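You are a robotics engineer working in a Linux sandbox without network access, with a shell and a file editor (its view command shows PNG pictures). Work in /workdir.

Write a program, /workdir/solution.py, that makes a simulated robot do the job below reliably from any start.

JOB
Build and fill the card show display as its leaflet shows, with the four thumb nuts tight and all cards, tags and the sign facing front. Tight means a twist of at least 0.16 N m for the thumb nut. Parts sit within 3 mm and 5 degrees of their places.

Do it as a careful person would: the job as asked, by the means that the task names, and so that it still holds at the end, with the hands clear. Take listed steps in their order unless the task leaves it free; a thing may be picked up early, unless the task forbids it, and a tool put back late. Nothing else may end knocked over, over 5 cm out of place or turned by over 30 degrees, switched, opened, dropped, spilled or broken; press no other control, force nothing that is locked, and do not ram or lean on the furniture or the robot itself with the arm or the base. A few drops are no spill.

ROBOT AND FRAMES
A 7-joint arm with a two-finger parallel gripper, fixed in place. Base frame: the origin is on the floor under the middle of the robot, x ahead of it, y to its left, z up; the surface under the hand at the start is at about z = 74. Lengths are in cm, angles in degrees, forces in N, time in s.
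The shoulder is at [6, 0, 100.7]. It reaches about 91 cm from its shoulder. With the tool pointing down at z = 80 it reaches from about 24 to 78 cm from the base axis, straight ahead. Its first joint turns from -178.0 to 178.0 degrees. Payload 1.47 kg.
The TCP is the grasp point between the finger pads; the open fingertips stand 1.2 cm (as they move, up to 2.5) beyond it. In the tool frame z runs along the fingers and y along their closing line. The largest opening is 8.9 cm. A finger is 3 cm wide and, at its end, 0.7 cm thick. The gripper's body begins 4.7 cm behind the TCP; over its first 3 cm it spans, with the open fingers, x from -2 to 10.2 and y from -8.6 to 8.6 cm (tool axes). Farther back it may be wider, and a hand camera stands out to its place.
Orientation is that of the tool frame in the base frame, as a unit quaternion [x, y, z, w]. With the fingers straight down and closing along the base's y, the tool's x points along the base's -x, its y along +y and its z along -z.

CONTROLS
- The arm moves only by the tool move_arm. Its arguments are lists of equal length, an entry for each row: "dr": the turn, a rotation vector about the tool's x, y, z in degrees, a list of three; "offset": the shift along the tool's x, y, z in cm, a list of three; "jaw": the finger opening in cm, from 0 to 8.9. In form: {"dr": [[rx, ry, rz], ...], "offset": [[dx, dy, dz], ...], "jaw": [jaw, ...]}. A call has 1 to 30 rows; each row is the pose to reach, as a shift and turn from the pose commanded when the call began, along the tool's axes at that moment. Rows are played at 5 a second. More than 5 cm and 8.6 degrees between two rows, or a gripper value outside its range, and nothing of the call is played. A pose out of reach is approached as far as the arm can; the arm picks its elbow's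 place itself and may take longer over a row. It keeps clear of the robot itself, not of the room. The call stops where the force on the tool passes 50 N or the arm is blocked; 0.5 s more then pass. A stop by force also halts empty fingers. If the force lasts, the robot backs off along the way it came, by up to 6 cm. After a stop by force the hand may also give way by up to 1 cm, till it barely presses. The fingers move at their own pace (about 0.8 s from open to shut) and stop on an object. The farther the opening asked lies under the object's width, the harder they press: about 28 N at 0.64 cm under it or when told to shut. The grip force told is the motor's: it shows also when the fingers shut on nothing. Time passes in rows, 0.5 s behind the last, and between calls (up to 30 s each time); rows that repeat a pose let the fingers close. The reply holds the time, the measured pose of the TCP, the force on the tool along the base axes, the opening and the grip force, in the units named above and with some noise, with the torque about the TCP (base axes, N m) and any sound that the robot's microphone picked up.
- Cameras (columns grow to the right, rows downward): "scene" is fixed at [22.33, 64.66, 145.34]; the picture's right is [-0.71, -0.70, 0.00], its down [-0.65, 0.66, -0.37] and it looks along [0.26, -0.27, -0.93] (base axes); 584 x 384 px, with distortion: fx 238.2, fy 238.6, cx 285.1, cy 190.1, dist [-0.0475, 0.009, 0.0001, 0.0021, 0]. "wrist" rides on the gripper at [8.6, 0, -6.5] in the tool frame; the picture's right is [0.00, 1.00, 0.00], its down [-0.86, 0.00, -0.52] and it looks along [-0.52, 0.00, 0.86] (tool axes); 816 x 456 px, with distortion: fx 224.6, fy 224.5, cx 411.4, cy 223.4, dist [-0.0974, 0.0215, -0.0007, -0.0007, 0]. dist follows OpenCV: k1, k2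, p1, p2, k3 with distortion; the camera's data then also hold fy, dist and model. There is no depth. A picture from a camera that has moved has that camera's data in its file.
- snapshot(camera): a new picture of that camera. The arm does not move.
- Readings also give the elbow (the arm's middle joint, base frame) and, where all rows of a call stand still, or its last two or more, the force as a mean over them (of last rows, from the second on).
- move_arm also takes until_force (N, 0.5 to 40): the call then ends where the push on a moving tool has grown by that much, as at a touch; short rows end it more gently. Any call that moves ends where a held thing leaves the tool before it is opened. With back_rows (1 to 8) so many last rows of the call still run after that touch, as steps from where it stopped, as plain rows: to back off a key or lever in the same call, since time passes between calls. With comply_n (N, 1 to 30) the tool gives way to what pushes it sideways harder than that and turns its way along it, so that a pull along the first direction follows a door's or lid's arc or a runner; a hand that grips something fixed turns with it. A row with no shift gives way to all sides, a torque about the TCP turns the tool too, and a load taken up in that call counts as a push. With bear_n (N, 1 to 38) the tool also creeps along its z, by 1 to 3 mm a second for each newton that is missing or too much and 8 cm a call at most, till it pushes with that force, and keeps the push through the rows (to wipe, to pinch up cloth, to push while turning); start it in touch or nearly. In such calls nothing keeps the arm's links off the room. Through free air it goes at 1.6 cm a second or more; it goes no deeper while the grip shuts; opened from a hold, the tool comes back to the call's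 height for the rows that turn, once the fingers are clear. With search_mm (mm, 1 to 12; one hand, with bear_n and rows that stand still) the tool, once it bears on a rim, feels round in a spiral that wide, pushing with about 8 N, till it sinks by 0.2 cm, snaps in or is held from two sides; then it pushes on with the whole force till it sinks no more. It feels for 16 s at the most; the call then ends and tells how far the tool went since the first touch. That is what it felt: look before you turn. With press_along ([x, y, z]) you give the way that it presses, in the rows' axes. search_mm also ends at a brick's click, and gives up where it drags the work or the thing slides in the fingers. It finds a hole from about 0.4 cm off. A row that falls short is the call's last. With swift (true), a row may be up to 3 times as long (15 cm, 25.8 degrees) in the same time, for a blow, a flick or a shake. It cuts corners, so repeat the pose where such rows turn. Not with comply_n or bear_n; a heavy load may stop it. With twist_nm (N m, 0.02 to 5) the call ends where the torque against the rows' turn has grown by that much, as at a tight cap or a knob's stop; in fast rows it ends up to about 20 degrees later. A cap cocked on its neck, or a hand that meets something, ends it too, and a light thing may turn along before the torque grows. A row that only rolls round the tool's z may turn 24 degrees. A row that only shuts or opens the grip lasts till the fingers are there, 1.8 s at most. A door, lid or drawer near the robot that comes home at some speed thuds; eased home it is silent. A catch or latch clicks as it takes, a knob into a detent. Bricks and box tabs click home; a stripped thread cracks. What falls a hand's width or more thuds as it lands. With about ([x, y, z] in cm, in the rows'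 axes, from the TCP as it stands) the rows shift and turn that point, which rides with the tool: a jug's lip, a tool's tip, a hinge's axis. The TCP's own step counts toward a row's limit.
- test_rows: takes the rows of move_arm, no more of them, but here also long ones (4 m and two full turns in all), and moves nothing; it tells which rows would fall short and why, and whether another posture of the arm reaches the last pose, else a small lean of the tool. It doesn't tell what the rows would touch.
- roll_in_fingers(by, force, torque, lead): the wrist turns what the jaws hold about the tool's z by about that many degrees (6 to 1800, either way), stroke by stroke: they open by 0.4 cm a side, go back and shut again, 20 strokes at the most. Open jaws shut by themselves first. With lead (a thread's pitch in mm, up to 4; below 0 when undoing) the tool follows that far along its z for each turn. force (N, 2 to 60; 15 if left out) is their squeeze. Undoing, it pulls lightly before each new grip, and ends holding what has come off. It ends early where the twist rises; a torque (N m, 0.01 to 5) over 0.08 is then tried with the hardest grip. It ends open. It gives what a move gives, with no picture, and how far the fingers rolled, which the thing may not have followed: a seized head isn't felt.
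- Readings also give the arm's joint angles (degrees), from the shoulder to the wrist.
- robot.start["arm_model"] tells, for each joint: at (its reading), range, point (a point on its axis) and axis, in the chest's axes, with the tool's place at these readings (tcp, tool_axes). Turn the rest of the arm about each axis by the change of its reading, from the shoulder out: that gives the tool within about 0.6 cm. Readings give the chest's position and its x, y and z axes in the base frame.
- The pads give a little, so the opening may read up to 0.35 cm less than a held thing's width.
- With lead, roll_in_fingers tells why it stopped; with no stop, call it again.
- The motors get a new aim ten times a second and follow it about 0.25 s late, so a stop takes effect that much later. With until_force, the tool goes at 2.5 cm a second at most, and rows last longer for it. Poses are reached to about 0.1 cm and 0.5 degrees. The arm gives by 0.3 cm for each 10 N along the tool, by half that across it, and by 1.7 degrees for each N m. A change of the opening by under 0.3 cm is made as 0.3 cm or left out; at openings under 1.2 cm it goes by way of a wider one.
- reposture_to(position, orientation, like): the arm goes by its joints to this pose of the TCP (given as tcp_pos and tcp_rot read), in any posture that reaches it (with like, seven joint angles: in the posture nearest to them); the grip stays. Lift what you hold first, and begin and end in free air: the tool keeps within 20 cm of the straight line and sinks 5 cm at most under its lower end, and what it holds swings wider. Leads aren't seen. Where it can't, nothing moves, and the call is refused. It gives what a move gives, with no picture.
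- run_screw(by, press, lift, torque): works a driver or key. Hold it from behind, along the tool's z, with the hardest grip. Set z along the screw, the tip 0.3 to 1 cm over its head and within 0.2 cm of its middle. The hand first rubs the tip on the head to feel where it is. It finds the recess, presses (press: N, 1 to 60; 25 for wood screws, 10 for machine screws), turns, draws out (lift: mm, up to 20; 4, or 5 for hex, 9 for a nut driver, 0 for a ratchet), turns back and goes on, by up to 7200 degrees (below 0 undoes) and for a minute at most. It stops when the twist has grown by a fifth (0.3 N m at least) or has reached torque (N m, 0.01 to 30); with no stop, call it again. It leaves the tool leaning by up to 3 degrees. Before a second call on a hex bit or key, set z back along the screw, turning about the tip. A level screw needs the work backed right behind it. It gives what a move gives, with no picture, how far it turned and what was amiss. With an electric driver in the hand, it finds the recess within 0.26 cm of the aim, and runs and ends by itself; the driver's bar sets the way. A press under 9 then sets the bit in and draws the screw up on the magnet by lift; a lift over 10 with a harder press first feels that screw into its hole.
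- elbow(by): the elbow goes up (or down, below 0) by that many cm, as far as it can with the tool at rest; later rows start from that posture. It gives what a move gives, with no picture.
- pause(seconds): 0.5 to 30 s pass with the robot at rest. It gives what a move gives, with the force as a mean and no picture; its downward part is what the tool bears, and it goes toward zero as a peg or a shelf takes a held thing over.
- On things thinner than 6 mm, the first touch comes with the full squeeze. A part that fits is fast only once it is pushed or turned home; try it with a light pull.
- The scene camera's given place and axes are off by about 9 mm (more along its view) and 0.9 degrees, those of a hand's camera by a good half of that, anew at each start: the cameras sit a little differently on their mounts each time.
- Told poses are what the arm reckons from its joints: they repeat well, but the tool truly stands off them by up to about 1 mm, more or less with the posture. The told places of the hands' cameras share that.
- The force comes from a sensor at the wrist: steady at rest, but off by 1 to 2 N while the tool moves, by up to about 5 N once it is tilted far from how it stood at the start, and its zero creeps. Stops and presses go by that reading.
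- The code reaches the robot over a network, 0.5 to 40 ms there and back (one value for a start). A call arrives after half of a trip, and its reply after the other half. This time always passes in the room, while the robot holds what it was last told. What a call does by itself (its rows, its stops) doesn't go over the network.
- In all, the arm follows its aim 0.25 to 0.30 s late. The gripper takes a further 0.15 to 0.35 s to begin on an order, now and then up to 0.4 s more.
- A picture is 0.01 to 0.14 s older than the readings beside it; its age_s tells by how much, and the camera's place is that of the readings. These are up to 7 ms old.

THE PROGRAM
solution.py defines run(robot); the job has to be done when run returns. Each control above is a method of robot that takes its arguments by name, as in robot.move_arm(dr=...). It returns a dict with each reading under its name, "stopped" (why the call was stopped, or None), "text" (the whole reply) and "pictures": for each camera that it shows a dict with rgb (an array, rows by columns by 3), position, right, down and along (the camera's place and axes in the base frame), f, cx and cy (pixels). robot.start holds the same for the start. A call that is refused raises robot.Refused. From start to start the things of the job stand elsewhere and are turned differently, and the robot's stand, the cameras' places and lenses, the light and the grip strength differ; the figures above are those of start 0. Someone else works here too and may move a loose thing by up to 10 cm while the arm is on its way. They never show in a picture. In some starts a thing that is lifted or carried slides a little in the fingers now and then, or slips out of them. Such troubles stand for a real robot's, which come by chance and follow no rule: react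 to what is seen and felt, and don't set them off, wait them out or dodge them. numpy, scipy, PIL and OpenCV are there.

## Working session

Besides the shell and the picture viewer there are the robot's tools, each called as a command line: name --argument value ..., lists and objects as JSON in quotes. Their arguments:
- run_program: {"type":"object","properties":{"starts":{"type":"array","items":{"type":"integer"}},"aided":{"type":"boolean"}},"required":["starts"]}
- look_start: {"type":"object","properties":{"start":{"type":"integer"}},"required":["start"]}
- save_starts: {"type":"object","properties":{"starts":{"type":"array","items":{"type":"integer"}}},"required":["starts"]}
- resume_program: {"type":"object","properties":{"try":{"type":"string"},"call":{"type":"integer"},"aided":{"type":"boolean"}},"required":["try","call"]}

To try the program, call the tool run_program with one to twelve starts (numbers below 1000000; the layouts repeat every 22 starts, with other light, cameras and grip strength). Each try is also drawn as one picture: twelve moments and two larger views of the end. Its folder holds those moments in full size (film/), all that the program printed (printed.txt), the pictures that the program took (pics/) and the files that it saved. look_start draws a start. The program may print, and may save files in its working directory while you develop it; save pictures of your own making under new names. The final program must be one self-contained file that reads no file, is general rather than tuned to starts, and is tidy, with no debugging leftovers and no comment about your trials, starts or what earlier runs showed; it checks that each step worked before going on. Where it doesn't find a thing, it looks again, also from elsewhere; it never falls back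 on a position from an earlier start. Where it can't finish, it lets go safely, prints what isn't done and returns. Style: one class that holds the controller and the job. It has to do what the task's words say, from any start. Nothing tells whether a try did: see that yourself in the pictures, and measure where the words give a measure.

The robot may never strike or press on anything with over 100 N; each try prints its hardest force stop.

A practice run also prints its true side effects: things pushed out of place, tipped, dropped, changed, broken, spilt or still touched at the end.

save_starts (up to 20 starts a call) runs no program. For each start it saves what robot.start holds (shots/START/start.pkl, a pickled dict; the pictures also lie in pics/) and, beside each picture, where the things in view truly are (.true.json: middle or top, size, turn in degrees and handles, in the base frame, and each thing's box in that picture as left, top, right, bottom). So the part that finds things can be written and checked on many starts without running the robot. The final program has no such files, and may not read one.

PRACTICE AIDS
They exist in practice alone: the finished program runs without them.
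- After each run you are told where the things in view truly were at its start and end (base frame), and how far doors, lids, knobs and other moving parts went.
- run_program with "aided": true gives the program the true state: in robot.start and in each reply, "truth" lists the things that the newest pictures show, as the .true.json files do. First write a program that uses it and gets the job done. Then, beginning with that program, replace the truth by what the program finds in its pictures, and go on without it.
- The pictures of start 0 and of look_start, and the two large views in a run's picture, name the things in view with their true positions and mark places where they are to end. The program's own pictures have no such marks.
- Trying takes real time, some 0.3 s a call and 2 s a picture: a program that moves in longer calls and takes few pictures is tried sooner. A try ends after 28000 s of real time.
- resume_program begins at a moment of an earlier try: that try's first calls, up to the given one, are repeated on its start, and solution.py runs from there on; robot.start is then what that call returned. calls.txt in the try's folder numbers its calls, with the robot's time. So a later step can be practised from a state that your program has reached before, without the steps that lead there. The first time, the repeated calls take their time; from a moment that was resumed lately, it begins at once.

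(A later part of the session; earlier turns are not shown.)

run_program --starts '[200,201,202,203,204,205,206,207,208,209,210,211]' --aided false

```text
start 200: the program ran to its end; ended at 2571 s after 1079 calls; force stops 0; side effects: none; picture: runs/045_start200/film.png
truly, at the start (base frame, cm): display plinth middle [45.8, 35.6, 75.1], turned -149.0 degrees; slotted rail middle [69.5, 10.6, 76.0], turned 56.0 degrees; slotted rail middle [74.2, 7.5, 76.0], turned 56.0 degrees; stepped side middle [60.5, 8.3, 80.3], turned -34.0 degrees; stepped side middle [68.4, 19.9, 80.3], turned -34.0 degrees; red card slab middle [21.2, 60.1, 81.7], turned -54.0 degrees; blue card slab middle [10.1, 51.9, 81.7], turned -54.0 degrees; yellow card slab middle [28.7, 65.6, 81.7], turned -54.0 degrees; green card slab middle [17.5, 57.4, 81.7], turned -54.0 degrees; purple card slab middle [25.0, 62.8, 81.7], turned -54.0 degrees; orange card slab middle [13.8, 54.6, 81.7], turned -54.0 degrees; white price tag middle [22.1, 45.8, 77.0], turned -54.0 degrees; pink price tag middle [26.9, 49.4, 77.0], turned -54.0 degrees; teal price tag middle [17.3, 42.3, 77.0], turned -54.0 degrees; display sign middle [33.2, 54.3, 76.4], turned -54.0 degrees; thumb nut middle [53.5, 9.5, 75.6], turned 146.0 degrees
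truly, at the end (base frame, cm): display plinth middle [45.8, 35.6, 75.1], turned -149.0 degrees; slotted rail middle [46.5, 34.6, 79.5], turned 32.0 degrees; slotted rail middle [49.6, 29.6, 83.5], turned 31.0 degrees; stepped side middle [58.9, 38.7, 80.2], turned -149.0 degrees; red card slab middle [49.0, 42.8, 81.4], turned -149.0 degrees; blue card slab middle [37.9, 36.0, 81.4], turned -149.0 degrees; yellow card slab middle [52.0, 37.9, 85.8], turned -148.0 degrees; green card slab middle [40.9, 31.1, 85.8], turned -148.0 degrees; purple card slab middle [55.2, 33.0, 89.8], turned -149.0 degrees; orange card slab middle [44.1, 26.2, 89.8], turned -149.0 degrees; white price tag middle [43.5, 39.5, 77.3], turned -149.0 degrees; pink price tag middle [46.5, 34.5, 81.7], turned -148.0 degrees; teal price tag middle [49.6, 29.6, 85.7], turned -149.0 degrees; display sign middle [41.6, 42.6, 76.7], turned -149.0 degrees; thumb nut middle [57.3, 41.3, 81.3], turned -130.0 degrees; thumb nut middle [60.5, 36.2, 85.3], turned 127.0 degrees
The display is built and filled.

start 201: the program ran to its end; ended at 1469 s after 491 calls; force stops 0; side effects: none; picture: runs/045_start201/film.png
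truly, at the start (base frame, cm): display plinth middle [45.5, 36.4, 75.1], turned -50.0 degrees; slotted rail middle [68.3, 11.9, 76.0], turned -131.0 degrees; slotted rail middle [71.0, 5.6, 76.0], turned 43.0 degrees; stepped side middle [57.9, 9.4, 80.3], turned -47.0 degrees; stepped side middle [68.2, 18.9, 80.3], turned -47.0 degrees; red card slab middle [17.8, 62.6, 81.7], turned -47.0 degrees; blue card slab middle [7.7, 53.1, 81.7], turned -47.0 degrees; yellow card slab middle [24.5, 68.9, 81.7], turned -47.0 degrees; green card slab middle [14.4, 59.4, 81.7], turned -47.0 degrees; purple card slab middle [21.2, 65.7, 81.7], turned -47.0 degrees; orange card slab middle [11.1, 56.2, 81.7], turned -47.0 degrees; white price tag middle [20.3, 48.5, 77.0], turned -47.0 degrees; pink price tag middle [24.7, 52.6, 77.0], turned -47.0 degrees; teal price tag middle [16.0, 44.4, 77.0], turned -47.0 degrees; display sign middle [30.4, 58.2, 76.4], turned -47.0 degrees; thumb nut middle [51.3, 12.1, 75.6], turned 133.0 degrees
truly, at the end (base frame, cm): display plinth middle [45.5, 36.4, 75.1], turned -50.0 degrees; slotted rail middle [51.1, 41.1, 83.5], turned -50.0 degrees; slotted rail middle [46.5, 37.2, 79.5], turned 130.0 degrees; stepped side middle [57.0, 29.3, 80.2], turned -50.0 degrees; stepped side middle [40.6, 48.9, 80.2], turned -51.0 degrees; red card slab middle [17.8, 62.6, 81.7], turned -47.0 degrees; blue card slab middle [7.7, 53.1, 81.7], turned -47.0 degrees; yellow card slab middle [24.5, 68.9, 81.7], turned -47.0 degrees; green card slab middle [14.5, 59.4, 81.7], turned -47.0 degrees; purple card slab middle [21.2, 65.7, 81.7], turned -47.0 degrees; orange card slab middle [11.1, 56.2, 81.7], turned -47.0 degrees; white price tag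 middle [42.1, 33.6, 77.3], turned -50.0 degrees; pink price tag middle [46.4, 37.1, 81.7], turned -50.0 degrees; teal price tag middle [32.9, 48.3, 74.1], turned -63.0 degrees; display sign middle [30.4, 58.2, 76.4], turned -47.0 degrees; thumb nut middle [38.2, 47.0, 81.3], turned -115.0 degrees
Stopped: at the teal tag, it can't be grasped where it is.
Not done: teal tag, sign, blue card, red card, green card, yellow card, orange card, purple card.

start 202: the program ran to its end; ended at 2406 s after 1036 calls; force stops 0; side effects: none; picture: runs/045_start202/film.png
truly, at the start (base frame, cm): display plinth middle [42.4, 37.9, 75.1], turned -125.0 degrees; slotted rail middle [64.5, 12.5, 76.0], turned 43.0 degrees; slotted rail middle [65.1, 4.9, 76.0], turned -144.0 degrees; stepped side middle [55.2, 12.3, 80.3], turned -47.0 degrees; stepped side middle [65.5, 21.8, 80.3], turned -47.0 degrees; red card slab middle [15.6, 64.3, 81.7], turned -39.0 degrees; blue card slab middle [6.9, 53.5, 81.7], turned -39.0 degrees; yellow card slab middle [21.4, 71.4, 81.7], turned -39.0 degrees; green card slab middle [12.7, 60.7, 81.7], turned -39.0 degrees; purple card slab middle [18.5, 67.9, 81.7], turned -39.0 degrees; orange card slab middle [9.8, 57.1, 81.7], turned -39.0 degrees; white price tag middle [20.0, 50.7, 77.0], turned -39.0 degrees; pink price tag middle [23.8, 55.3, 77.0], turned -39.0 degrees; teal price tag middle [16.3, 46.0, 77.0], turned -39.0 degrees; display sign middle [28.7, 61.7, 76.4], turned -39.0 degrees; thumb nut middle [47.7, 14.1, 75.6], turned -136.0 degrees
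truly, at the end (base frame, cm): display plinth middle [42.4, 37.8, 75.1], turned -125.0 degrees; slotted rail middle [43.4, 37.1, 79.5], turned 56.0 degrees; slotted rail middle [48.3, 33.8, 83.5], turned -125.0 degrees; stepped side middle [38.6, 24.9, 80.2], turned -125.0 degrees; stepped side middle [53.2, 45.9, 80.2], turned -125.0 degrees; red card slab middle [42.5, 45.7, 81.4], turned -125.0 degrees; blue card slab middle [35.0, 35.0, 81.4], turned -125.0 degrees; yellow card slab middle [47.0, 42.3, 85.8], turned -124.0 degrees; green card slab middle [39.7, 31.6, 85.8], turned -124.0 degrees; purple card slab middle [52.0, 39.1, 89.8], turned -125.0 degrees; orange card slab middle [44.6, 28.4, 89.8], turned -125.0 degrees; white price tag middle [38.7, 40.4, 77.3], turned -125.0 degrees; pink price tag middle [43.4, 37.0, 81.7], turned -124.0 degrees; teal price tag middle [48.3, 33.7, 85.7], turned -125.0 degrees; display sign middle [35.7, 42.5, 76.7], turned -125.0 degrees; thumb nut middle [50.7, 47.7, 81.3], turned -44.0 degrees
The display is built and filled.

start 203: the program ran to its end; ended at 2254 s after 931 calls; force stops 0; side effects: none; picture: runs/045_start203/film.png
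truly, at the start (base frame, cm): display plinth middle [30.3, 34.4, 75.1], turned -38.0 degrees; slotted rail middle [60.0, 12.1, 76.0], turned 48.0 degrees; slotted rail middle [66.3, 10.7, 76.0], turned 44.0 degrees; stepped side middle [50.8, 11.1, 80.3], turned -42.0 degrees; stepped side middle [60.2, 21.4, 80.3], turned -42.0 degrees; red card slab middle [7.0, 66.6, 81.7], turned -45.0 degrees; blue card slab middle [-2.7, 56.8, 81.7], turned -45.0 degrees; yellow card slab middle [13.4, 73.1, 81.7], turned -45.0 degrees; green card slab middle [3.7, 63.3, 81.7], turned -45.0 degrees; purple card slab middle [10.2, 69.9, 81.7], turned -45.0 degrees; orange card slab middle [0.5, 60.0, 81.7], turned -45.0 degrees; white price tag middle [10.0, 52.6, 77.0], turned -45.0 degrees; pink price tag middle [14.2, 56.9, 77.0], turned -45.0 degrees; teal price tag middle [5.8, 48.3, 77.0], turned -45.0 degrees; display sign middle [19.7, 62.7, 76.4], turned -45.0 degrees; thumb nut middle [46.3, 13.1, 75.6], turned -158.0 degrees
truly, at the end (base frame, cm): display plinth middle [30.3, 34.4, 75.1], turned -38.0 degrees; slotted rail middle [34.9, 40.0, 83.5], turned 142.0 degrees; slotted rail middle [31.1, 35.4, 79.5], turned 142.0 degrees; stepped side middle [43.0, 29.8, 80.2], turned -39.0 degrees; stepped side middle [22.9, 45.6, 80.2], turned -38.0 degrees; red card slab middle [22.5, 34.9, 81.4], turned -38.0 degrees; blue card slab middle [32.6, 26.9, 81.4], turned -38.0 degrees; yellow card slab middle [25.9, 39.5, 85.8], turned -38.0 degrees; green card slab middle [36.2, 31.4, 85.8], turned -38.0 degrees; purple card slab middle [29.8, 44.1, 89.8], turned -38.0 degrees; orange card slab middle [40.1, 36.0, 89.8], turned -38.0 degrees; white price tag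 middle [27.5, 30.9, 77.3], turned -38.0 degrees; pink price tag middle [31.1, 35.4, 81.7], turned -38.0 degrees; teal price tag middle [34.9, 40.0, 85.7], turned -38.0 degrees; display sign middle [25.3, 28.0, 76.7], turned -38.0 degrees; thumb nut middle [44.9, 32.1, 85.3], turned -18.0 degrees
The display is built and filled.

start 204: the program ran to its end; ended at 2570 s after 1088 calls; force stops 0; side effects: none; picture: runs/045_start204/film.png
truly, at the start (base frame, cm): display plinth middle [31.0, 45.0, 75.1], turned -64.0 degrees; slotted rail middle [57.4, 21.1, 76.0], turned 45.0 degrees; slotted rail middle [61.3, 17.2, 76.0], turned 45.0 degrees; stepped side middle [48.1, 20.5, 80.3], turned -45.0 degrees; stepped side middle [58.0, 30.4, 80.3], turned -45.0 degrees; red card slab middle [7.1, 74.6, 81.7], turned -45.0 degrees; blue card slab middle [-2.6, 64.8, 81.7], turned -45.0 degrees; yellow card slab middle [13.6, 81.1, 81.7], turned -45.0 degrees; green card slab middle [3.9, 71.3, 81.7], turned -45.0 degrees; purple card slab middle [10.4, 77.9, 81.7], turned -45.0 degrees; orange card slab middle [0.6, 68.1, 81.7], turned -45.0 degrees; white price tag middle [10.1, 60.6, 77.0], turned -45.0 degrees; pink price tag middle [14.4, 64.8, 77.0], turned -45.0 degrees; teal price tag middle [5.9, 56.4, 77.0], turned -45.0 degrees; display sign middle [19.9, 70.6, 76.4], turned -45.0 degrees; thumb nut middle [41.4, 23.0, 75.6], turned 135.0 degrees
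truly, at the end (base frame, cm): display plinth middle [31.0, 45.0, 75.1], turned -64.0 degrees; slotted rail middle [37.5, 48.2, 83.5], turned 116.0 degrees; slotted rail middle [32.1, 45.6, 79.5], turned 117.0 degrees; stepped side middle [40.5, 35.4, 80.2], turned -64.0 degrees; stepped side middle [29.1, 58.3, 80.2], turned -64.0 degrees; red card slab middle [24.1, 48.9, 81.4], turned -64.0 degrees; blue card slab middle [30.0, 37.2, 81.4], turned -64.0 degrees; yellow card slab middle [29.2, 51.5, 85.8], turned -63.0 degrees; green card slab middle [35.0, 39.8, 85.8], turned -63.0 degrees; purple card slab middle [34.6, 54.1, 89.8], turned -64.0 degrees; orange card slab middle [40.5, 42.4, 89.8], turned -64.0 degrees; white price tag middle [27.0, 43.0, 77.3], turned -64.0 degrees; pink price tag middle [32.1, 45.6, 81.7], turned -63.0 degrees; teal price tag middle [37.5, 48.3, 85.7], turned -64.0 degrees; display sign middle [23.7, 41.4, 76.7], turned -64.0 degrees; thumb nut middle [26.4, 57.0, 81.3], turned -100.0 degrees
The display is built and filled.

start 205: the program ran to its end; ended at 2432 s after 1050 calls; force stops 0; side effects: none; picture: runs/045_start205/film.png
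truly, at the start (base frame, cm): display plinth middle [26.9, 40.8, 75.1], turned 165.0 degrees; slotted rail middle [53.8, 17.6, 76.0], turned 45.0 degrees; slotted rail middle [58.5, 8.7, 75.8], turned -120.0 degrees; stepped side middle [44.5, 17.0, 80.3], turned -45.0 degrees; stepped side middle [54.4, 26.9, 80.3], turned -45.0 degrees; red card slab middle [3.6, 71.1, 81.7], turned -45.0 degrees; blue card slab middle [-6.2, 61.3, 81.7], turned -45.0 degrees; yellow card slab middle [10.1, 77.6, 81.7], turned -45.0 degrees; green card slab middle [0.4, 67.8, 81.7], turned -45.0 degrees; purple card slab middle [6.9, 74.3, 81.7], turned -45.0 degrees; orange card slab middle [-2.9, 64.6, 81.7], turned -45.0 degrees; white price tag middle [6.6, 57.1, 77.0], turned -45.0 degrees; pink price tag middle [10.8, 61.3, 77.0], turned -45.0 degrees; teal price tag middle [2.3, 52.8, 77.0], turned -45.0 degrees; display sign middle [16.3, 67.1, 76.4], turned -45.0 degrees; thumb nut middle [37.8, 19.4, 75.6], turned 135.0 degrees
truly, at the end (base frame, cm): display plinth middle [26.9, 40.8, 75.1], turned 166.0 degrees; slotted rail middle [26.6, 39.7, 79.5], turned -14.0 degrees; slotted rail middle [25.2, 33.9, 83.5], turned 166.0 degrees; stepped side middle [13.5, 39.9, 80.2], turned 165.0 degrees; stepped side middle [38.2, 33.6, 80.2], turned 166.0 degrees; red card slab middle [34.3, 43.5, 81.4], turned 166.0 degrees; blue card slab middle [21.7, 46.8, 81.4], turned 166.0 degrees; yellow card slab middle [32.9, 38.1, 85.8], turned 166.0 degrees; green card slab middle [20.2, 41.2, 85.8], turned 166.0 degrees; purple card slab middle [31.4, 32.3, 89.8], turned 166.0 degrees; orange card slab middle [18.8, 35.5, 89.8], turned 166.0 degrees; white price tag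 middle [28.0, 45.1, 77.3], turned 166.0 degrees; pink price tag middle [26.6, 39.6, 81.7], turned 166.0 degrees; teal price tag middle [25.1, 33.9, 85.7], turned 166.0 degrees; display sign middle [29.0, 48.7, 76.7], turned 166.0 degrees; thumb nut middle [12.7, 37.0, 85.3], turned -97.0 degrees
The display is built and filled.

start 206: the program ran to its end; ended at 2215 s after 911 calls; force stops 0; side effects: none; picture: runs/045_start206/film.png
truly, at the start (base frame, cm): display plinth middle [44.5, 5.6, 75.1], turned -89.0 degrees; slotted rail middle [44.0, -31.9, 76.0], turned 2.0 degrees; slotted rail middle [44.1, -37.5, 76.0], turned 2.0 degrees; stepped side middle [36.8, -25.9, 80.3], turned -88.0 degrees; stepped side middle [50.8, -25.5, 80.3], turned -88.0 degrees; red card slab middle [47.8, 42.7, 81.7], turned -90.0 degrees; blue card slab middle [34.0, 42.7, 81.7], turned -90.0 degrees; yellow card slab middle [57.0, 42.7, 81.7], turned -90.0 degrees; green card slab middle [43.2, 42.7, 81.7], turned -90.0 degrees; purple card slab middle [52.4, 42.7, 81.7], turned -90.0 degrees; orange card slab middle [38.6, 42.7, 81.7], turned -90.0 degrees; white price tag middle [40.0, 30.7, 77.0], turned -90.0 degrees; pink price tag middle [46.0, 30.7, 77.0], turned -90.0 degrees; teal price tag middle [34.0, 30.7, 77.0], turned -90.0 degrees; display sign middle [54.0, 30.9, 76.4], turned -90.0 degrees; thumb nut middle [33.6, -19.5, 75.6], turned 92.0 degrees
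truly, at the end (base frame, cm): display plinth middle [44.5, 5.6, 75.1], turned -90.0 degrees; slotted rail middle [51.7, 5.7, 83.5], turned 91.0 degrees; slotted rail middle [45.8, 5.5, 79.5], turned 91.0 degrees; stepped side middle [48.9, -7.2, 80.2], turned -90.0 degrees; stepped side middle [48.6, 18.4, 80.2], turned -90.0 degrees; red card slab middle [40.0, 12.0, 81.4], turned -90.0 degrees; blue card slab middle [40.1, -1.0, 81.4], turned -90.0 degrees; yellow card slab middle [45.7, 12.0, 85.8], turned -89.0 degrees; green card slab middle [45.9, -1.0, 85.8], turned -89.0 degrees; purple card slab middle [51.7, 12.1, 89.8], turned -89.0 degrees; orange card slab middle [51.8, -0.9, 89.8], turned -89.0 degrees; white price tag middle [40.0, 5.5, 77.3], turned -90.0 degrees; pink price tag middle [45.8, 5.5, 81.7], turned -89.0 degrees; teal price tag middle [51.7, 5.7, 85.7], turned -89.0 degrees; display sign middle [36.4, 5.4, 76.7], turned -90.0 degrees; thumb nut middle [51.9, -7.2, 85.3], turned -177.0 degrees
The display is built and filled.

start 207: the program ran to its end; ended at 2075 s after 880 calls; force stops 1, the hardest at 50 N; side effects: none; picture: runs/045_start207/film.png
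truly, at the start (base frame, cm): display plinth middle [33.3, 32.5, 75.1], turned -57.0 degrees; slotted rail middle [61.3, 8.0, 76.0], turned 50.0 degrees; slotted rail middle [65.6, 4.4, 76.0], turned 50.0 degrees; stepped side middle [52.1, 6.6, 80.3], turned -40.0 degrees; stepped side middle [61.0, 17.3, 80.3], turned -40.0 degrees; red card slab middle [9.5, 62.5, 81.7], turned -45.0 degrees; blue card slab middle [-0.2, 52.7, 81.7], turned -45.0 degrees; yellow card slab middle [15.9, 69.1, 81.7], turned -45.0 degrees; green card slab middle [6.2, 59.3, 81.7], turned -45.0 degrees; purple card slab middle [12.7, 65.8, 81.7], turned -45.0 degrees; orange card slab middle [3.0, 56.0, 81.7], turned -45.0 degrees; white price tag middle [12.5, 48.6, 77.0], turned -45.0 degrees; pink price tag middle [16.8, 52.8, 77.0], turned -45.0 degrees; teal price tag middle [8.3, 44.3, 77.0], turned -45.0 degrees; display sign middle [22.2, 58.7, 76.4], turned -45.0 degrees; thumb nut middle [46.6, 9.7, 75.6], turned 164.0 degrees
truly, at the end (base frame, cm): display plinth middle [33.2, 32.5, 75.1], turned -56.0 degrees; slotted rail middle [34.1, 33.2, 79.5], turned 124.0 degrees; slotted rail middle [39.2, 36.4, 83.5], turned 124.0 degrees; stepped side middle [43.8, 24.2, 80.2], turned -57.0 degrees; stepped side middle [29.6, 45.5, 80.2], turned -57.0 degrees; red card slab middle [25.9, 35.5, 81.4], turned -56.0 degrees; blue card slab middle [33.1, 24.6, 81.4], turned -56.0 degrees; yellow card slab middle [30.6, 38.6, 85.8], turned -56.0 degrees; green card slab middle [37.8, 27.9, 85.8], turned -56.0 degrees; purple card slab middle [35.7, 41.9, 89.8], turned -56.0 degrees; orange card slab middle [42.8, 30.9, 89.8], turned -56.0 degrees; white price tag middle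 [29.5, 30.0, 77.3], turned -56.0 degrees; pink price tag middle [34.2, 33.2, 81.7], turned -56.0 degrees; teal price tag middle [39.2, 36.4, 85.7], turned -56.0 degrees; display sign middle [26.4, 28.0, 76.7], turned -56.0 degrees; thumb nut middle [32.1, 47.1, 85.3], turned -67.0 degrees
The display is built and filled.

start 208: the program ran to its end; ended at 1424 s after 549 calls; force stops 0; side effects: none; picture: runs/045_start208/film.png
truly, at the start (base frame, cm): display plinth middle [48.3, -0.5, 75.1], turned -84.0 degrees; slotted rail middle [43.9, -35.5, 76.0], turned 2.0 degrees; slotted rail middle [41.9, -45.3, 75.7], turned 10.0 degrees; stepped side middle [36.7, -29.6, 80.3], turned -88.0 degrees; stepped side middle [50.7, -29.1, 80.3], turned -88.0 degrees; red card slab middle [45.0, 37.5, 81.7], turned -90.0 degrees; blue card slab middle [31.2, 37.4, 81.7], turned -90.0 degrees; yellow card slab middle [54.2, 37.5, 81.7], turned -90.0 degrees; green card slab middle [40.4, 37.4, 81.7], turned -90.0 degrees; purple card slab middle [49.6, 37.5, 81.7], turned -90.0 degrees; orange card slab middle [35.8, 37.4, 81.7], turned -90.0 degrees; white price tag middle [37.3, 25.4, 77.0], turned -90.0 degrees; pink price tag middle [43.3, 25.5, 77.0], turned -90.0 degrees; teal price tag middle [31.3, 25.4, 77.0], turned -90.0 degrees; display sign middle [51.2, 25.7, 76.4], turned -90.0 degrees; thumb nut middle [31.8, -25.1, 75.6], turned -123.0 degrees
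truly, at the end (base frame, cm): display plinth middle [48.3, -0.5, 75.1], turned -84.0 degrees; slotted rail middle [49.6, -0.4, 79.5], turned -84.0 degrees; slotted rail middle [55.5, 0.1, 83.5], turned -84.0 degrees; stepped side middle [53.8, -12.8, 80.2], turned -85.0 degrees; stepped side middle [51.2, 12.6, 80.2], turned -85.0 degrees; red card slab middle [45.0, 37.5, 81.7], turned -90.0 degrees; blue card slab middle [31.2, 37.4, 81.7], turned -90.0 degrees; yellow card slab middle [54.2, 37.5, 81.7], turned -90.0 degrees; green card slab middle [40.4, 37.4, 81.7], turned -90.0 degrees; purple card slab middle [49.6, 37.5, 81.7], turned -90.0 degrees; orange card slab middle [35.8, 37.4, 81.7], turned -90.0 degrees; white price tag middle [37.3, 25.4, 77.0], turned -90.0 degrees; pink price tag middle [43.3, 25.5, 77.0], turned -90.0 degrees; teal price tag middle [31.3, 25.4, 77.0], turned -90.0 degrees; display sign middle [51.2, 25.7, 76.4], turned -90.0 degrees; thumb nut middle [54.2, 12.9, 85.3], turned 20.0 degrees
Stopped: at the upper right nut, it can't be grasped where it is.
Not done: upper right nut, white tag, pink tag, teal tag, sign, blue card, red card, green card, yellow card, orange card, purple card.

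start 209: the program ran to its end; ended at 2230 s after 954 calls; force stops 0; side effects: none; picture: runs/045_start209/film.png
truly, at the start (base frame, cm): display plinth middle [44.1, -3.2, 75.1], turned -88.0 degrees; slotted rail middle [45.0, -38.4, 76.0], turned 4.0 degrees; slotted rail middle [39.5, -44.2, 76.0], turned 9.0 degrees; stepped side middle [37.6, -32.8, 80.3], turned -86.0 degrees; stepped side middle [51.5, -31.8, 80.3], turned -86.0 degrees; red card slab middle [45.3, 36.5, 81.7], turned -85.0 degrees; blue card slab middle [31.5, 35.2, 81.7], turned -85.0 degrees; yellow card slab middle [54.4, 37.3, 81.7], turned -85.0 degrees; green card slab middle [40.7, 36.1, 81.7], turned -85.0 degrees; purple card slab middle [49.9, 36.9, 81.7], turned -85.0 degrees; orange card slab middle [36.1, 35.7, 81.7], turned -85.0 degrees; white price tag middle [38.6, 23.8, 77.0], turned -85.0 degrees; pink price tag middle [44.6, 24.4, 77.0], turned -85.0 degrees; teal price tag middle [32.6, 23.3, 77.0], turned -85.0 degrees; display sign middle [52.5, 25.3, 76.4], turned -85.0 degrees; thumb nut middle [34.1, -26.6, 75.6], turned 94.0 degrees
truly, at the end (base frame, cm): display plinth middle [44.2, -3.2, 75.1], turned -88.0 degrees; slotted rail middle [51.4, -3.0, 83.5], turned -88.0 degrees; slotted rail middle [45.4, -3.1, 79.5], turned -88.0 degrees; stepped side middle [48.8, -15.9, 80.2], turned -88.0 degrees; stepped side middle [47.9, 9.7, 80.2], turned -88.0 degrees; red card slab middle [39.5, 3.2, 81.4], turned -88.0 degrees; blue card slab middle [39.9, -9.9, 81.4], turned -88.0 degrees; yellow card slab middle [45.2, 3.3, 85.8], turned -88.0 degrees; green card slab middle [45.7, -9.6, 85.8], turned -88.0 degrees; purple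 card slab middle [51.2, 3.5, 89.8], turned -88.0 degrees; orange card slab middle [51.7, -9.5, 89.8], turned -88.0 degrees; white price tag middle [39.7, -3.4, 77.3], turned -88.0 degrees; pink price tag middle [45.4, -3.2, 81.7], turned -88.0 degrees; teal price tag middle [51.4, -3.0, 85.7], turned -88.0 degrees; display sign middle [36.0, -3.5, 76.7], turned -88.0 degrees; thumb nut middle [51.8, -15.8, 85.3], turned -160.0 degrees
The display is built and filled.

start 210: the program ran to its end; ended at 2381 s after 1000 calls; force stops 0; side effects: none; picture: runs/045_start210/film.png
truly, at the start (base frame, cm): display plinth middle [35.0, 47.2, 75.1], turned -164.0 degrees; slotted rail middle [56.3, 20.0, 76.0], turned 47.0 degrees; slotted rail middle [63.1, 14.4, 75.9], turned 37.0 degrees; stepped side middle [47.1, 19.0, 80.3], turned -43.0 degrees; stepped side middle [56.6, 29.3, 80.3], turned -43.0 degrees; red card slab middle [6.1, 73.4, 81.7], turned -45.0 degrees; blue card slab middle [-3.7, 63.7, 81.7], turned -45.0 degrees; yellow card slab middle [12.7, 79.8, 81.7], turned -45.0 degrees; green card slab middle [2.8, 70.1, 81.7], turned -45.0 degrees; purple card slab middle [9.4, 76.6, 81.7], turned -45.0 degrees; orange card slab middle [-0.5, 66.9, 81.7], turned -45.0 degrees; white price tag middle [8.9, 59.3, 77.0], turned -45.0 degrees; pink price tag middle [13.2, 63.5, 77.0], turned -45.0 degrees; teal price tag middle [4.7, 55.1, 77.0], turned -45.0 degrees; display sign middle [18.8, 69.3, 76.4], turned -45.0 degrees; thumb nut middle [40.3, 21.2, 75.6], turned 137.0 degrees
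truly, at the end (base frame, cm): display plinth middle [35.0, 47.2, 75.1], turned -164.0 degrees; slotted rail middle [35.3, 46.0, 79.5], turned 16.0 degrees; slotted rail middle [37.0, 40.3, 83.5], turned 16.0 degrees; stepped side middle [23.9, 39.5, 80.2], turned -164.0 degrees; stepped side middle [48.4, 46.7, 80.2], turned -164.0 degrees; red card slab middle [40.0, 53.3, 81.4], turned -164.0 degrees; blue card slab middle [27.5, 49.6, 81.4], turned -164.0 degrees; yellow card slab middle [41.5, 47.8, 85.8], turned -163.0 degrees; green card slab middle [29.1, 44.1, 85.8], turned -164.0 degrees; purple card slab middle [43.3, 42.2, 89.8], turned -164.0 degrees; orange card slab middle [30.7, 38.5, 89.8], turned -164.0 degrees; white price tag middle [33.8, 51.5, 77.3], turned -164.0 degrees; pink price tag middle [35.3, 46.0, 81.7], turned -164.0 degrees; teal price tag middle [37.0, 40.3, 85.7], turned -164.0 degrees; display sign middle [32.7, 55.0, 76.7], turned -164.0 degrees; thumb nut middle [24.7, 36.6, 85.3], turned -110.0 degrees
The display is built and filled.

start 211: the program ran to its end; ended at 2332 s after 991 calls; force stops 0; side effects: none; picture: runs/045_start211/film.png
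truly, at the start (base frame, cm): display plinth middle [35.3, 39.4, 75.1], turned -118.0 degrees; slotted rail middle [60.9, 10.5, 76.0], turned 45.0 degrees; slotted rail middle [68.6, 5.3, 75.8], turned -146.0 degrees; stepped side middle [51.6, 9.9, 80.3], turned -45.0 degrees; stepped side middle [61.5, 19.8, 80.3], turned -45.0 degrees; red card slab middle [10.7, 64.0, 81.7], turned -45.0 degrees; blue card slab middle [0.9, 54.2, 81.7], turned -45.0 degrees; yellow card slab middle [17.2, 70.5, 81.7], turned -45.0 degrees; green card slab middle [7.4, 60.7, 81.7], turned -45.0 degrees; purple card slab middle [13.9, 67.2, 81.7], turned -45.0 degrees; orange card slab middle [4.2, 57.5, 81.7], turned -45.0 degrees; white price tag middle [13.6, 50.0, 77.0], turned -45.0 degrees; pink price tag middle [17.9, 54.2, 77.0], turned -45.0 degrees; teal price tag middle [9.4, 45.7, 77.0], turned -45.0 degrees; display sign middle [23.4, 60.0, 76.4], turned -45.0 degrees; thumb nut middle [44.9, 12.4, 75.6], turned 135.0 degrees
truly, at the end (base frame, cm): display plinth middle [35.3, 39.3, 75.1], turned -118.0 degrees; slotted rail middle [36.3, 38.8, 79.5], turned 62.0 degrees; slotted rail middle [41.6, 36.0, 83.5], turned -118.0 degrees; stepped side middle [33.0, 26.1, 80.2], turned -118.0 degrees; stepped side middle [44.9, 48.7, 80.2], turned -118.0 degrees; red card slab middle [34.4, 47.2, 81.4], turned -118.0 degrees; blue card slab middle [28.2, 35.6, 81.4], turned -118.0 degrees; yellow card slab middle [39.4, 44.4, 85.8], turned -118.0 degrees; green card slab middle [33.3, 33.0, 85.8], turned -118.0 degrees; purple card slab middle [44.7, 41.9, 89.8], turned -118.0 degrees; orange card slab middle [38.6, 30.2, 89.8], turned -118.0 degrees; white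 price tag middle [31.3, 41.4, 77.3], turned -118.0 degrees; pink price tag middle [36.3, 38.7, 81.7], turned -118.0 degrees; teal price tag middle [41.7, 36.0, 85.7], turned -118.0 degrees; display sign middle [28.0, 43.1, 76.7], turned -118.0 degrees; thumb nut middle [35.6, 24.6, 85.3], turned -126.0 degrees
The display is built and filled.
```

```bash
cd /workdir; ls runs/045_start201 runs/045_start201/film; ls runs/045_start201/pics | tail -8; ls runs/045_start208/pics | tail -8; tail -5 runs/045_start201/calls.txt | cut -c1-200; grep -n -i -e "stop" runs/045_start207/calls.txt | grep -v -i "until\|twist" | head
```

```text
runs/045_start201:
calls.txt
film
film.png
pics
printed.txt
solution.py

runs/045_start201/film:
00_0s.png
01_43s.png
02_82s.png
03_115s.png
04_161s.png
05_229s.png
06_319s.png
07_602s.png
08_909s.png
09_1109s.png
10_1302s.png
11_1469s.png
512_wrist.json
512_wrist.png
516_wrist.json
516_wrist.png
521_wrist.json
521_wrist.png
524_wrist.json
524_wrist.png
577_wrist.json
577_wrist.png
580_wrist.json
580_wrist.png
583_wrist.json
583_wrist.png
586_wrist.json
586_wrist.png
487 1451.0 s move_arm
488 1457.5 s move_arm
489 1460.8 s move_arm
490 1467.2 s move_arm
491 1469.2 s reposture_to
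```

View /workdir/runs/045_start201/film.png

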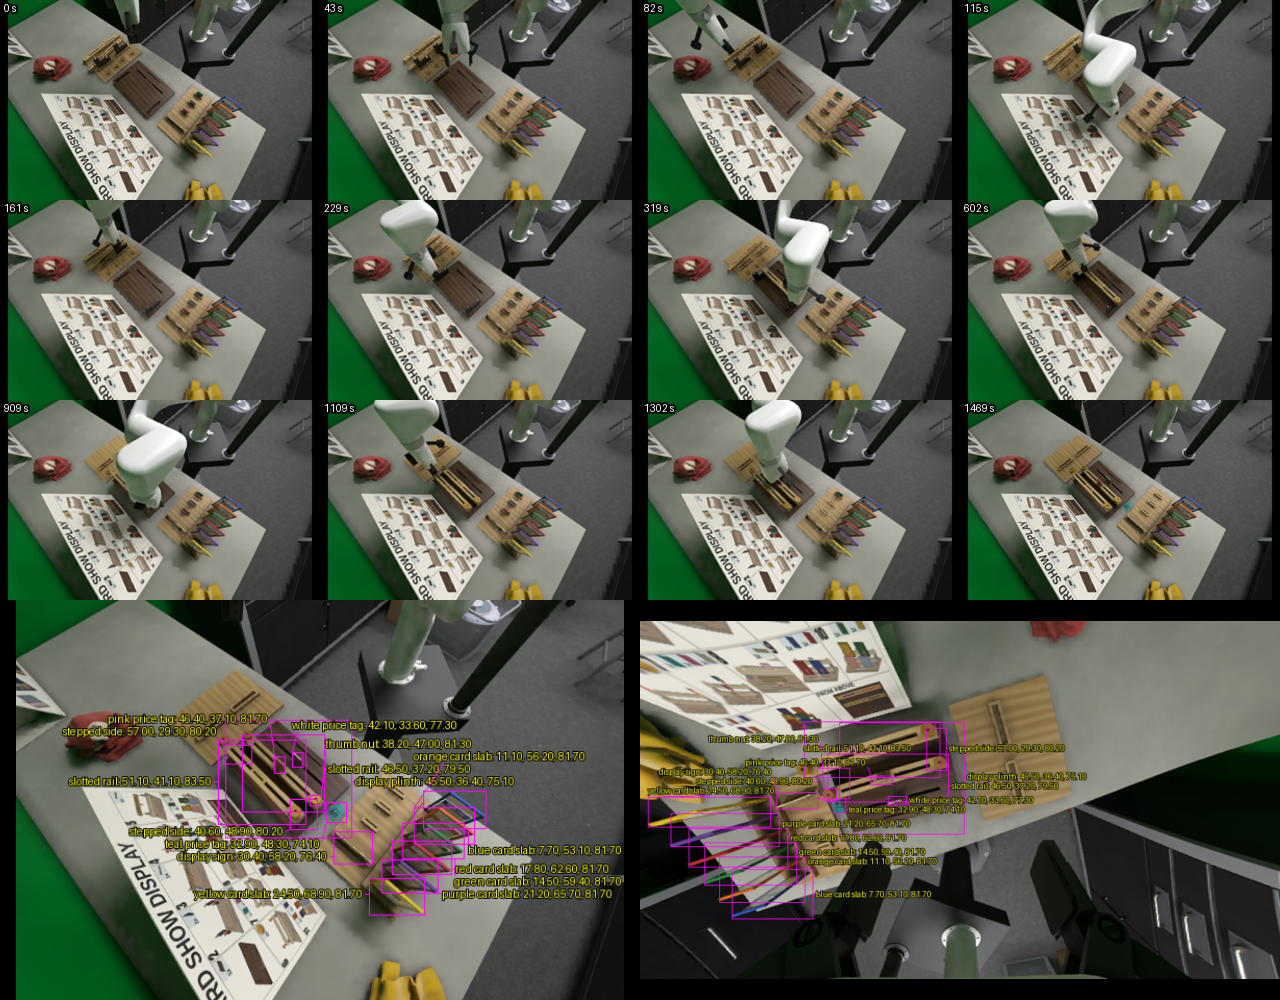

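```bash
cd /workdir; python3 - <<'E'
import cv2,glob,numpy as np
for run,name in (('045_start208','a'),('045_start201','b')):
    fs=sorted(glob.glob(f'runs/{run}/pics/*_wrist.png'))[-4:]
    ims=[cv2.imread(f) for f in fs]
    cv2.imwrite(f'view/{name}.png',np.vstack([np.hstack(ims[:2]),np.hstack(ims[2:])])); print(fs)
E
cat runs/045_start208/pics/586_wrist.json | head -c 900; awk '{print $4}' runs/045_start208/calls.txt | tail -120 | uniq -c | awk '{printf "%s:%s ",$2,$1}'
```

```text
['runs/045_start208/pics/577_wrist.png', 'runs/045_start208/pics/580_wrist.png', 'runs/045_start208/pics/583_wrist.png', 'runs/045_start208/pics/586_wrist.png']
['runs/045_start201/pics/512_wrist.png', 'runs/045_start201/pics/516_wrist.png', 'runs/045_start201/pics/521_wrist.png', 'runs/045_start201/pics/524_wrist.png']
{"position": [56.39, -19.57, 91.26], "right": [0.6971, -0.717, -0.0008], "down": [-0.6137, -0.5973, 0.5164], "along": [-0.3708, -0.3595, -0.8563], "f": 224.6, "cx": 411.4, "cy": 223.4, "fy": 224.5, "dist": [-0.0974, 0.0215, -0.0007, -0.0007, 0], "model": "radial", "age_s": 0.032}move_arm:4 pause:1 snapshot:1 move_arm:1 pause:1 snapshot:1 move_arm:54 roll_in_fingers:3 move_arm:6 pause:1 snapshot:1 move_arm:1 pause:1 snapshot:1 move_arm:8 pause:1 snapshot:1 move_arm:1 pause:1 snapshot:1 move_arm:1 pause:1 snapshot:1 move_arm:1 pause:1 snapshot:1 move_arm:1 pause:1 snapshot:1 move_arm:1 pause:1 snapshot:1 move_arm:17 reposture_to:1 
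```

View /workdir/view/a.png

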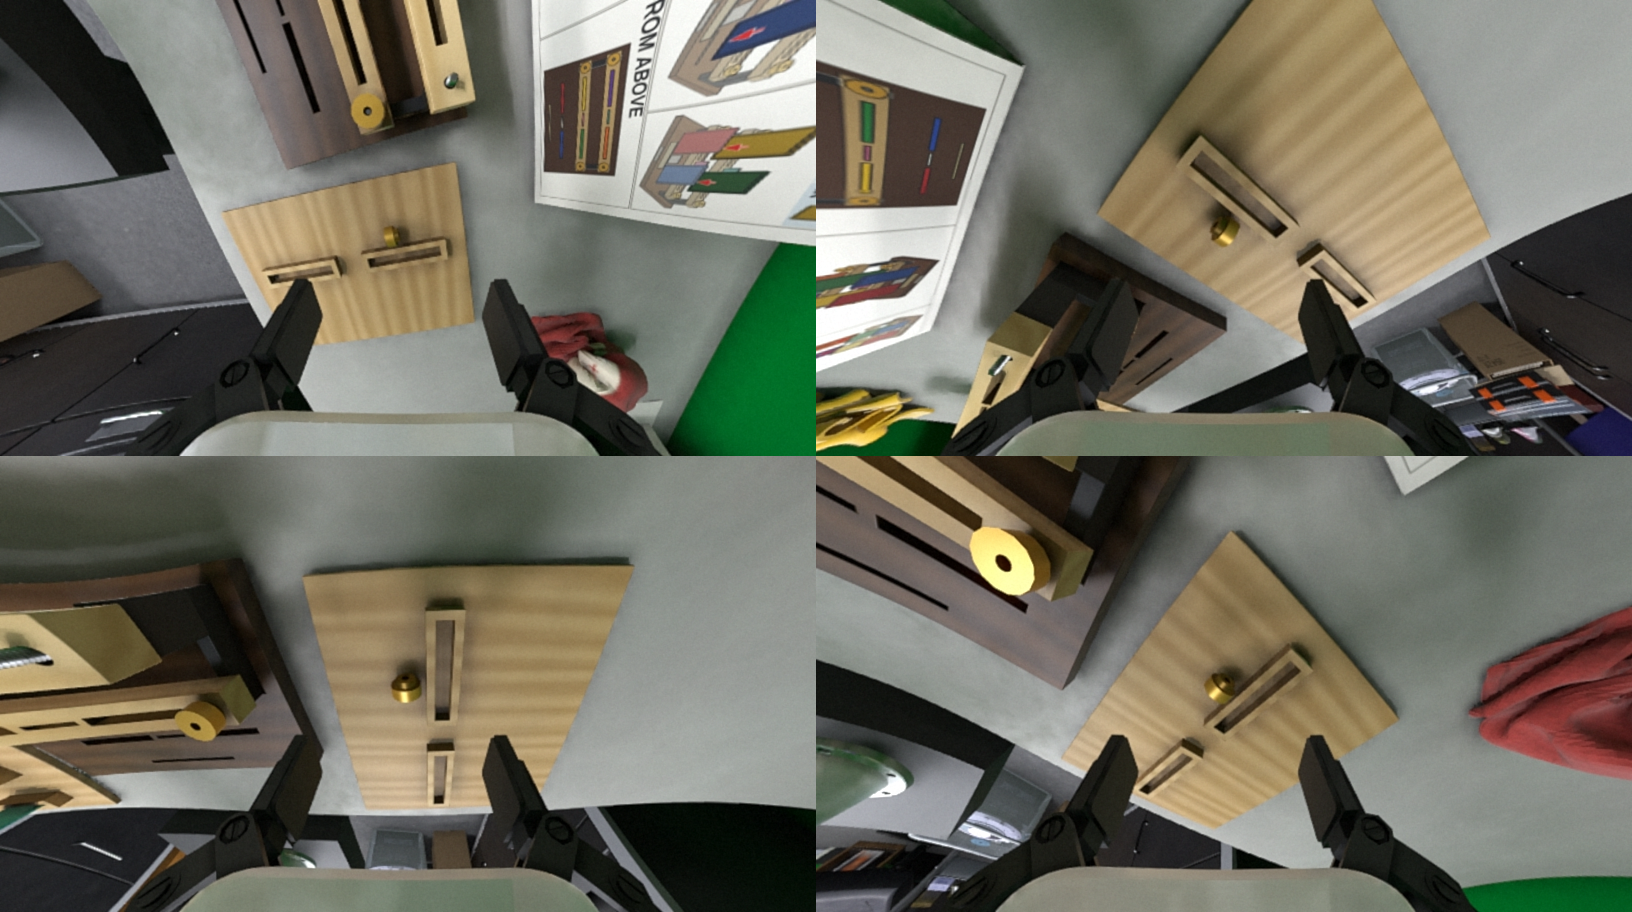

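```bash
cd /workdir; nproc; free -g | head -2; ls dev; ls runs | grep -c . ; ls runs/042_start157/state_* | sed 's/.*state_//' | tr '\n' ' '; for d in runs/03[0-9]_* runs/04[12]_*; do [ -f $d/state_upper_right_nut.pkl ] && echo -n "${d#runs/} "; done
```

```text
2
               total        used        free      shared  buff/cache   available
Mem:               3           0           3           0           0           3
ba.py
base.py
baseline_026.py
build.sh
cam.py
cl.sh
clean_037.py
clean_042.py
clean_045.py
debug.py
delta0.npy
drops.py
e1.py
ed.py
exp.py
f1.py
g1.py
g2.py
g3.py
g4.py
g5.py
g6.py
h2.py
h3.py
h4.py
h5.py
hov.pkl
hov.py
l2.py
l3.py
leaf.py
lg.sh
lint.py
lv.sh
m1.py
m2.py
m3.py
m4.py
main.py
meas.py
mont.py
off.py
overview.py
overview.txt
overview2.py
plan.py
r1.py
r2.py
r3.py
r4.py
rm.py
rs.sh
s1.py
s2.py
s3.py
src_037
st1.py
st2.py
sum.sh
t.py
t1.py
t10.py
t11.py
t12.py
t2.py
t3.py
t4.py
t5.py
t6.py
t7.py
t8.py
t9.py
tl.py
x1.py
x2.py
144
blue_card.pkl explored.pkl green_card.pkl left_side.pkl lower_left_nut.pkl lower_rail.pkl lower_right_nut.pkl orange_card.pkl pink_tag.pkl purple_card.pkl red_card.pkl right_side.pkl sign.pkl teal_tag.pkl upper_left_nut.pkl upper_rail.pkl upper_right_nut.pkl white_tag.pkl yellow_card.pkl 033_start133 033_start134 033_start135 033_start136 033_start137 033_start138 033_start139 033_start140 033_start141 033_start142 033_start143 037_start145 037_start146 037_start147 037_start148 037_start149 037_start150 037_start151 037_start154 037_start155 037_start156 042_start157 042_start158 042_start159 042_start160 042_start161 042_start162 042_start163 042_start164 042_start165 042_start166 042_start167 042_start168 
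```

```bash
cd /workdir; cat dev/drops.py | head -60; head -50 dev/plan.py; python3 - <<'E'
import re,glob
# where did real slips land?
n=0
for f in sorted(glob.glob('/workdir/runs/0[2-4][0-9]_*/log.txt')):
    L=open(f).read().split('\n'); step=None
    if not any('SAVED explored' in l for l in L): continue
    for i,l in enumerate(L):
        if ' STEP ' in l: step=l.split('STEP ')[1]
        if 'slipped out' in l:
            nxt=[x for x in L[i:i+16] if ' found ' in x or "can't be found" in x]
            print(f.split('/')[-2],step,'|',(nxt[0][:60] if nxt else '')); n+=1
print(n)
E
```

```text
from off import *
import glob
for d in sorted(glob.glob('/workdir/runs/%s*'%sys.argv[1])):
    run=os.path.basename(d)
    if 'slipped' not in open(d+'/log.txt').read(): continue
    R=records(run); g=None; prev=None
    for i,x in enumerate(R[1:],1):
        r=x[2]
        if isinstance(r,str) or 'tcp_pos' not in r: continue
        if not r.get('held'): g=r
        elif 'left the tool' in (r['stopped'] or '') or r['gripper_width']<.1:
            D=np.array(r['tcp_pos'])-g['tcp_pos']; print(run,i,r['held'][0],'dt %.1f'%(r['clock']-g['clock']),'up %.1f side %.1f'%(D[2],norm(D[:2])),len(x[1]['offset']),r['stopped'][:60] if r['stopped'] else None)
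from off import *
def world(s):
    b=mk(s); T=truth(s); g=lambda n:[t for t in T if t['name']==n]
    P=g('display plinth')[0]; b.add_thing(b.new_thing('plinth',b.pose(*P['centre'][:2],74,P['yaw'])),'plinth')
    for n,(x,y) in (('blue card slab',CARD_HOLDERS[0]),('teal price tag',TAG_HOLDERS[0])):
        if g(n): c=g(n)[0]; break
    tr=b.add_thing(b.new_thing('card tray',b.pose(*c['centre'][:2],74,c['yaw'])@b.pose(-x,-y)),'card tray')
    for p,n in zip(b.stock(tr),['blue card','orange card','green card','red card','purple card','yellow card','teal tag','white tag','pink tag','sign']):
        b.add_thing(p,n).carrier=tr
    for st in STEPS[:8]:
        b.add_thing(b.new_thing(st[1],b.seat(st)),st[0])
    return b
if __name__=='__main__':
  for s in range(22):
    b=world(s); out=[]; t0=time.time()
    sw=[]
    for st in STEPS[:8]:
        if st[1]=='nut':
            nut=b.named[st[0]]; T=[b.hand(nut.pose[:3,3]+(.85+b.fingertip(2.4))*Z,h) for h in range(0,360,10)]
            sw.append(b.clearance(T,3.2,but=[t for t in b.things if t.kind in('nut','rail','side','plinth')]).min())
    out.append(np.round(sw,1))
    for st in STEPS[8:]:
        part=b.named[st[0]]; seat=b.seat(st)
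        c,G,o=b.best_grasp(part,[seat]); tag=''
        if G is None: c,G,o=b.best_grasp(part,[]); tag='P'
        out.append('%s:%s'%(st[0][:3],'NONE' if G is None else '%s%d/%.0f'%(tag,round(np.degrees(np.arcsin(-G[0,2]))),c)))
        part.pose=seat
    print(s,*out,'%.1fs'%(time.time()-t0))
028_start124 upper left nut | [982]   found 0.846 0 T:-0.0 0.0 -0.0 tilt 0
028_start124 pink tag | [1698]   found 0.802 0 T:0.1 0.0 -0.0 tilt 0
028_start128 lower rail | [433]   found 0.955 0 T:-0.1 0.1 -0.0 tilt 0
028_start128 lower rail | [549] RETRY it can't be found []
028_start129 lower rail | [291] RETRY it can't be found []
028_start130 lower rail | [247]   found 0.925 0 T:0.1 0.0 0.0 tilt 0
028_start131 right side | [292]   found 0.749 9 T:-0.0 -0.0 0.1 tilt 10 !!
028_start131 teal tag | [1967]   found 0.817 3 T:0.1 -0.1 -0.0 tilt 2
033_start133 left side | [152]   found 0.741 0 T:0.0 -0.0 0.1 tilt 0
033_start133 upper right nut | [1154]   found 0.798 0 T:0.0 0.0 0.0 tilt 0
033_start133 teal tag | [1608]   found 0.966 89 T:0.0 0.0 0.0 tilt 90 !!
037_start145 lower left nut | [309]   found 0.833 0 T:7.8 17.9 -0.0 tilt 0 !!
037_start146 lower right nut | [574]   found 0.812 0 T:-0.0 0.0 -0.1 tilt 0
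037_start148 white tag | [1228]   found 0.905 0 T:0.0 -0.0 -0.0 tilt 0
037_start148 white tag | [1301]   found 0.965 89 T:-0.0 0.0 0.0 tilt 90 !!
037_start148 white tag | [1731]   found 0.863 106 T:0.0 -0.0 0.0 tilt 109 !!
037_start148 white tag | [1905]   found 0.866 90 T:0.0 0.0 -0.0 tilt 90 !!
037_start149 lower left nut | [594]   found 0.811 0 T:8.7 17.4 -0.1 tilt 0 !!
037_start152 lower right nut | [545]   found 0.873 179 T:-18.5 7.3 -0.8 tilt 0 !!
037_start152 upper right nut | [1078]   found 0.861 177 T:8.2 -35.0 -10.8 tilt 0 !!
037_start153 lower rail | 
037_start155 green card | [1941] RETRY it can't be found [('green card slab', [8.0, 70
037_start155 green card | [2476]   found 0.827 12 T:-0.1 -0.0 0.1 tilt 12 !!
042_start159 lower right nut | [724]   found 0.86 0 T:-11.5 7.6 0.8 tilt 0 !!
042_start159 upper right nut | [1386]   found 0.846 0 T:12.7 10.3 5.7 tilt 0 !!
042_start159 purple card | [2653]   found 0.545 1 T:1.1 -0.1 -0.8 tilt 90 !!
042_start162 purple card | [2201]   found 0.905 90 T:0.1 -0.0 -0.1 tilt 88 !!
042_start168 lower rail | [332]   found 0.973 15 T:-0.2 -0.0 0.1 tilt 11 !!
042_start168 upper left nut | [893]   found 0.678 48 T:21.4 18.0 -12.1 tilt 0 !!
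29
```

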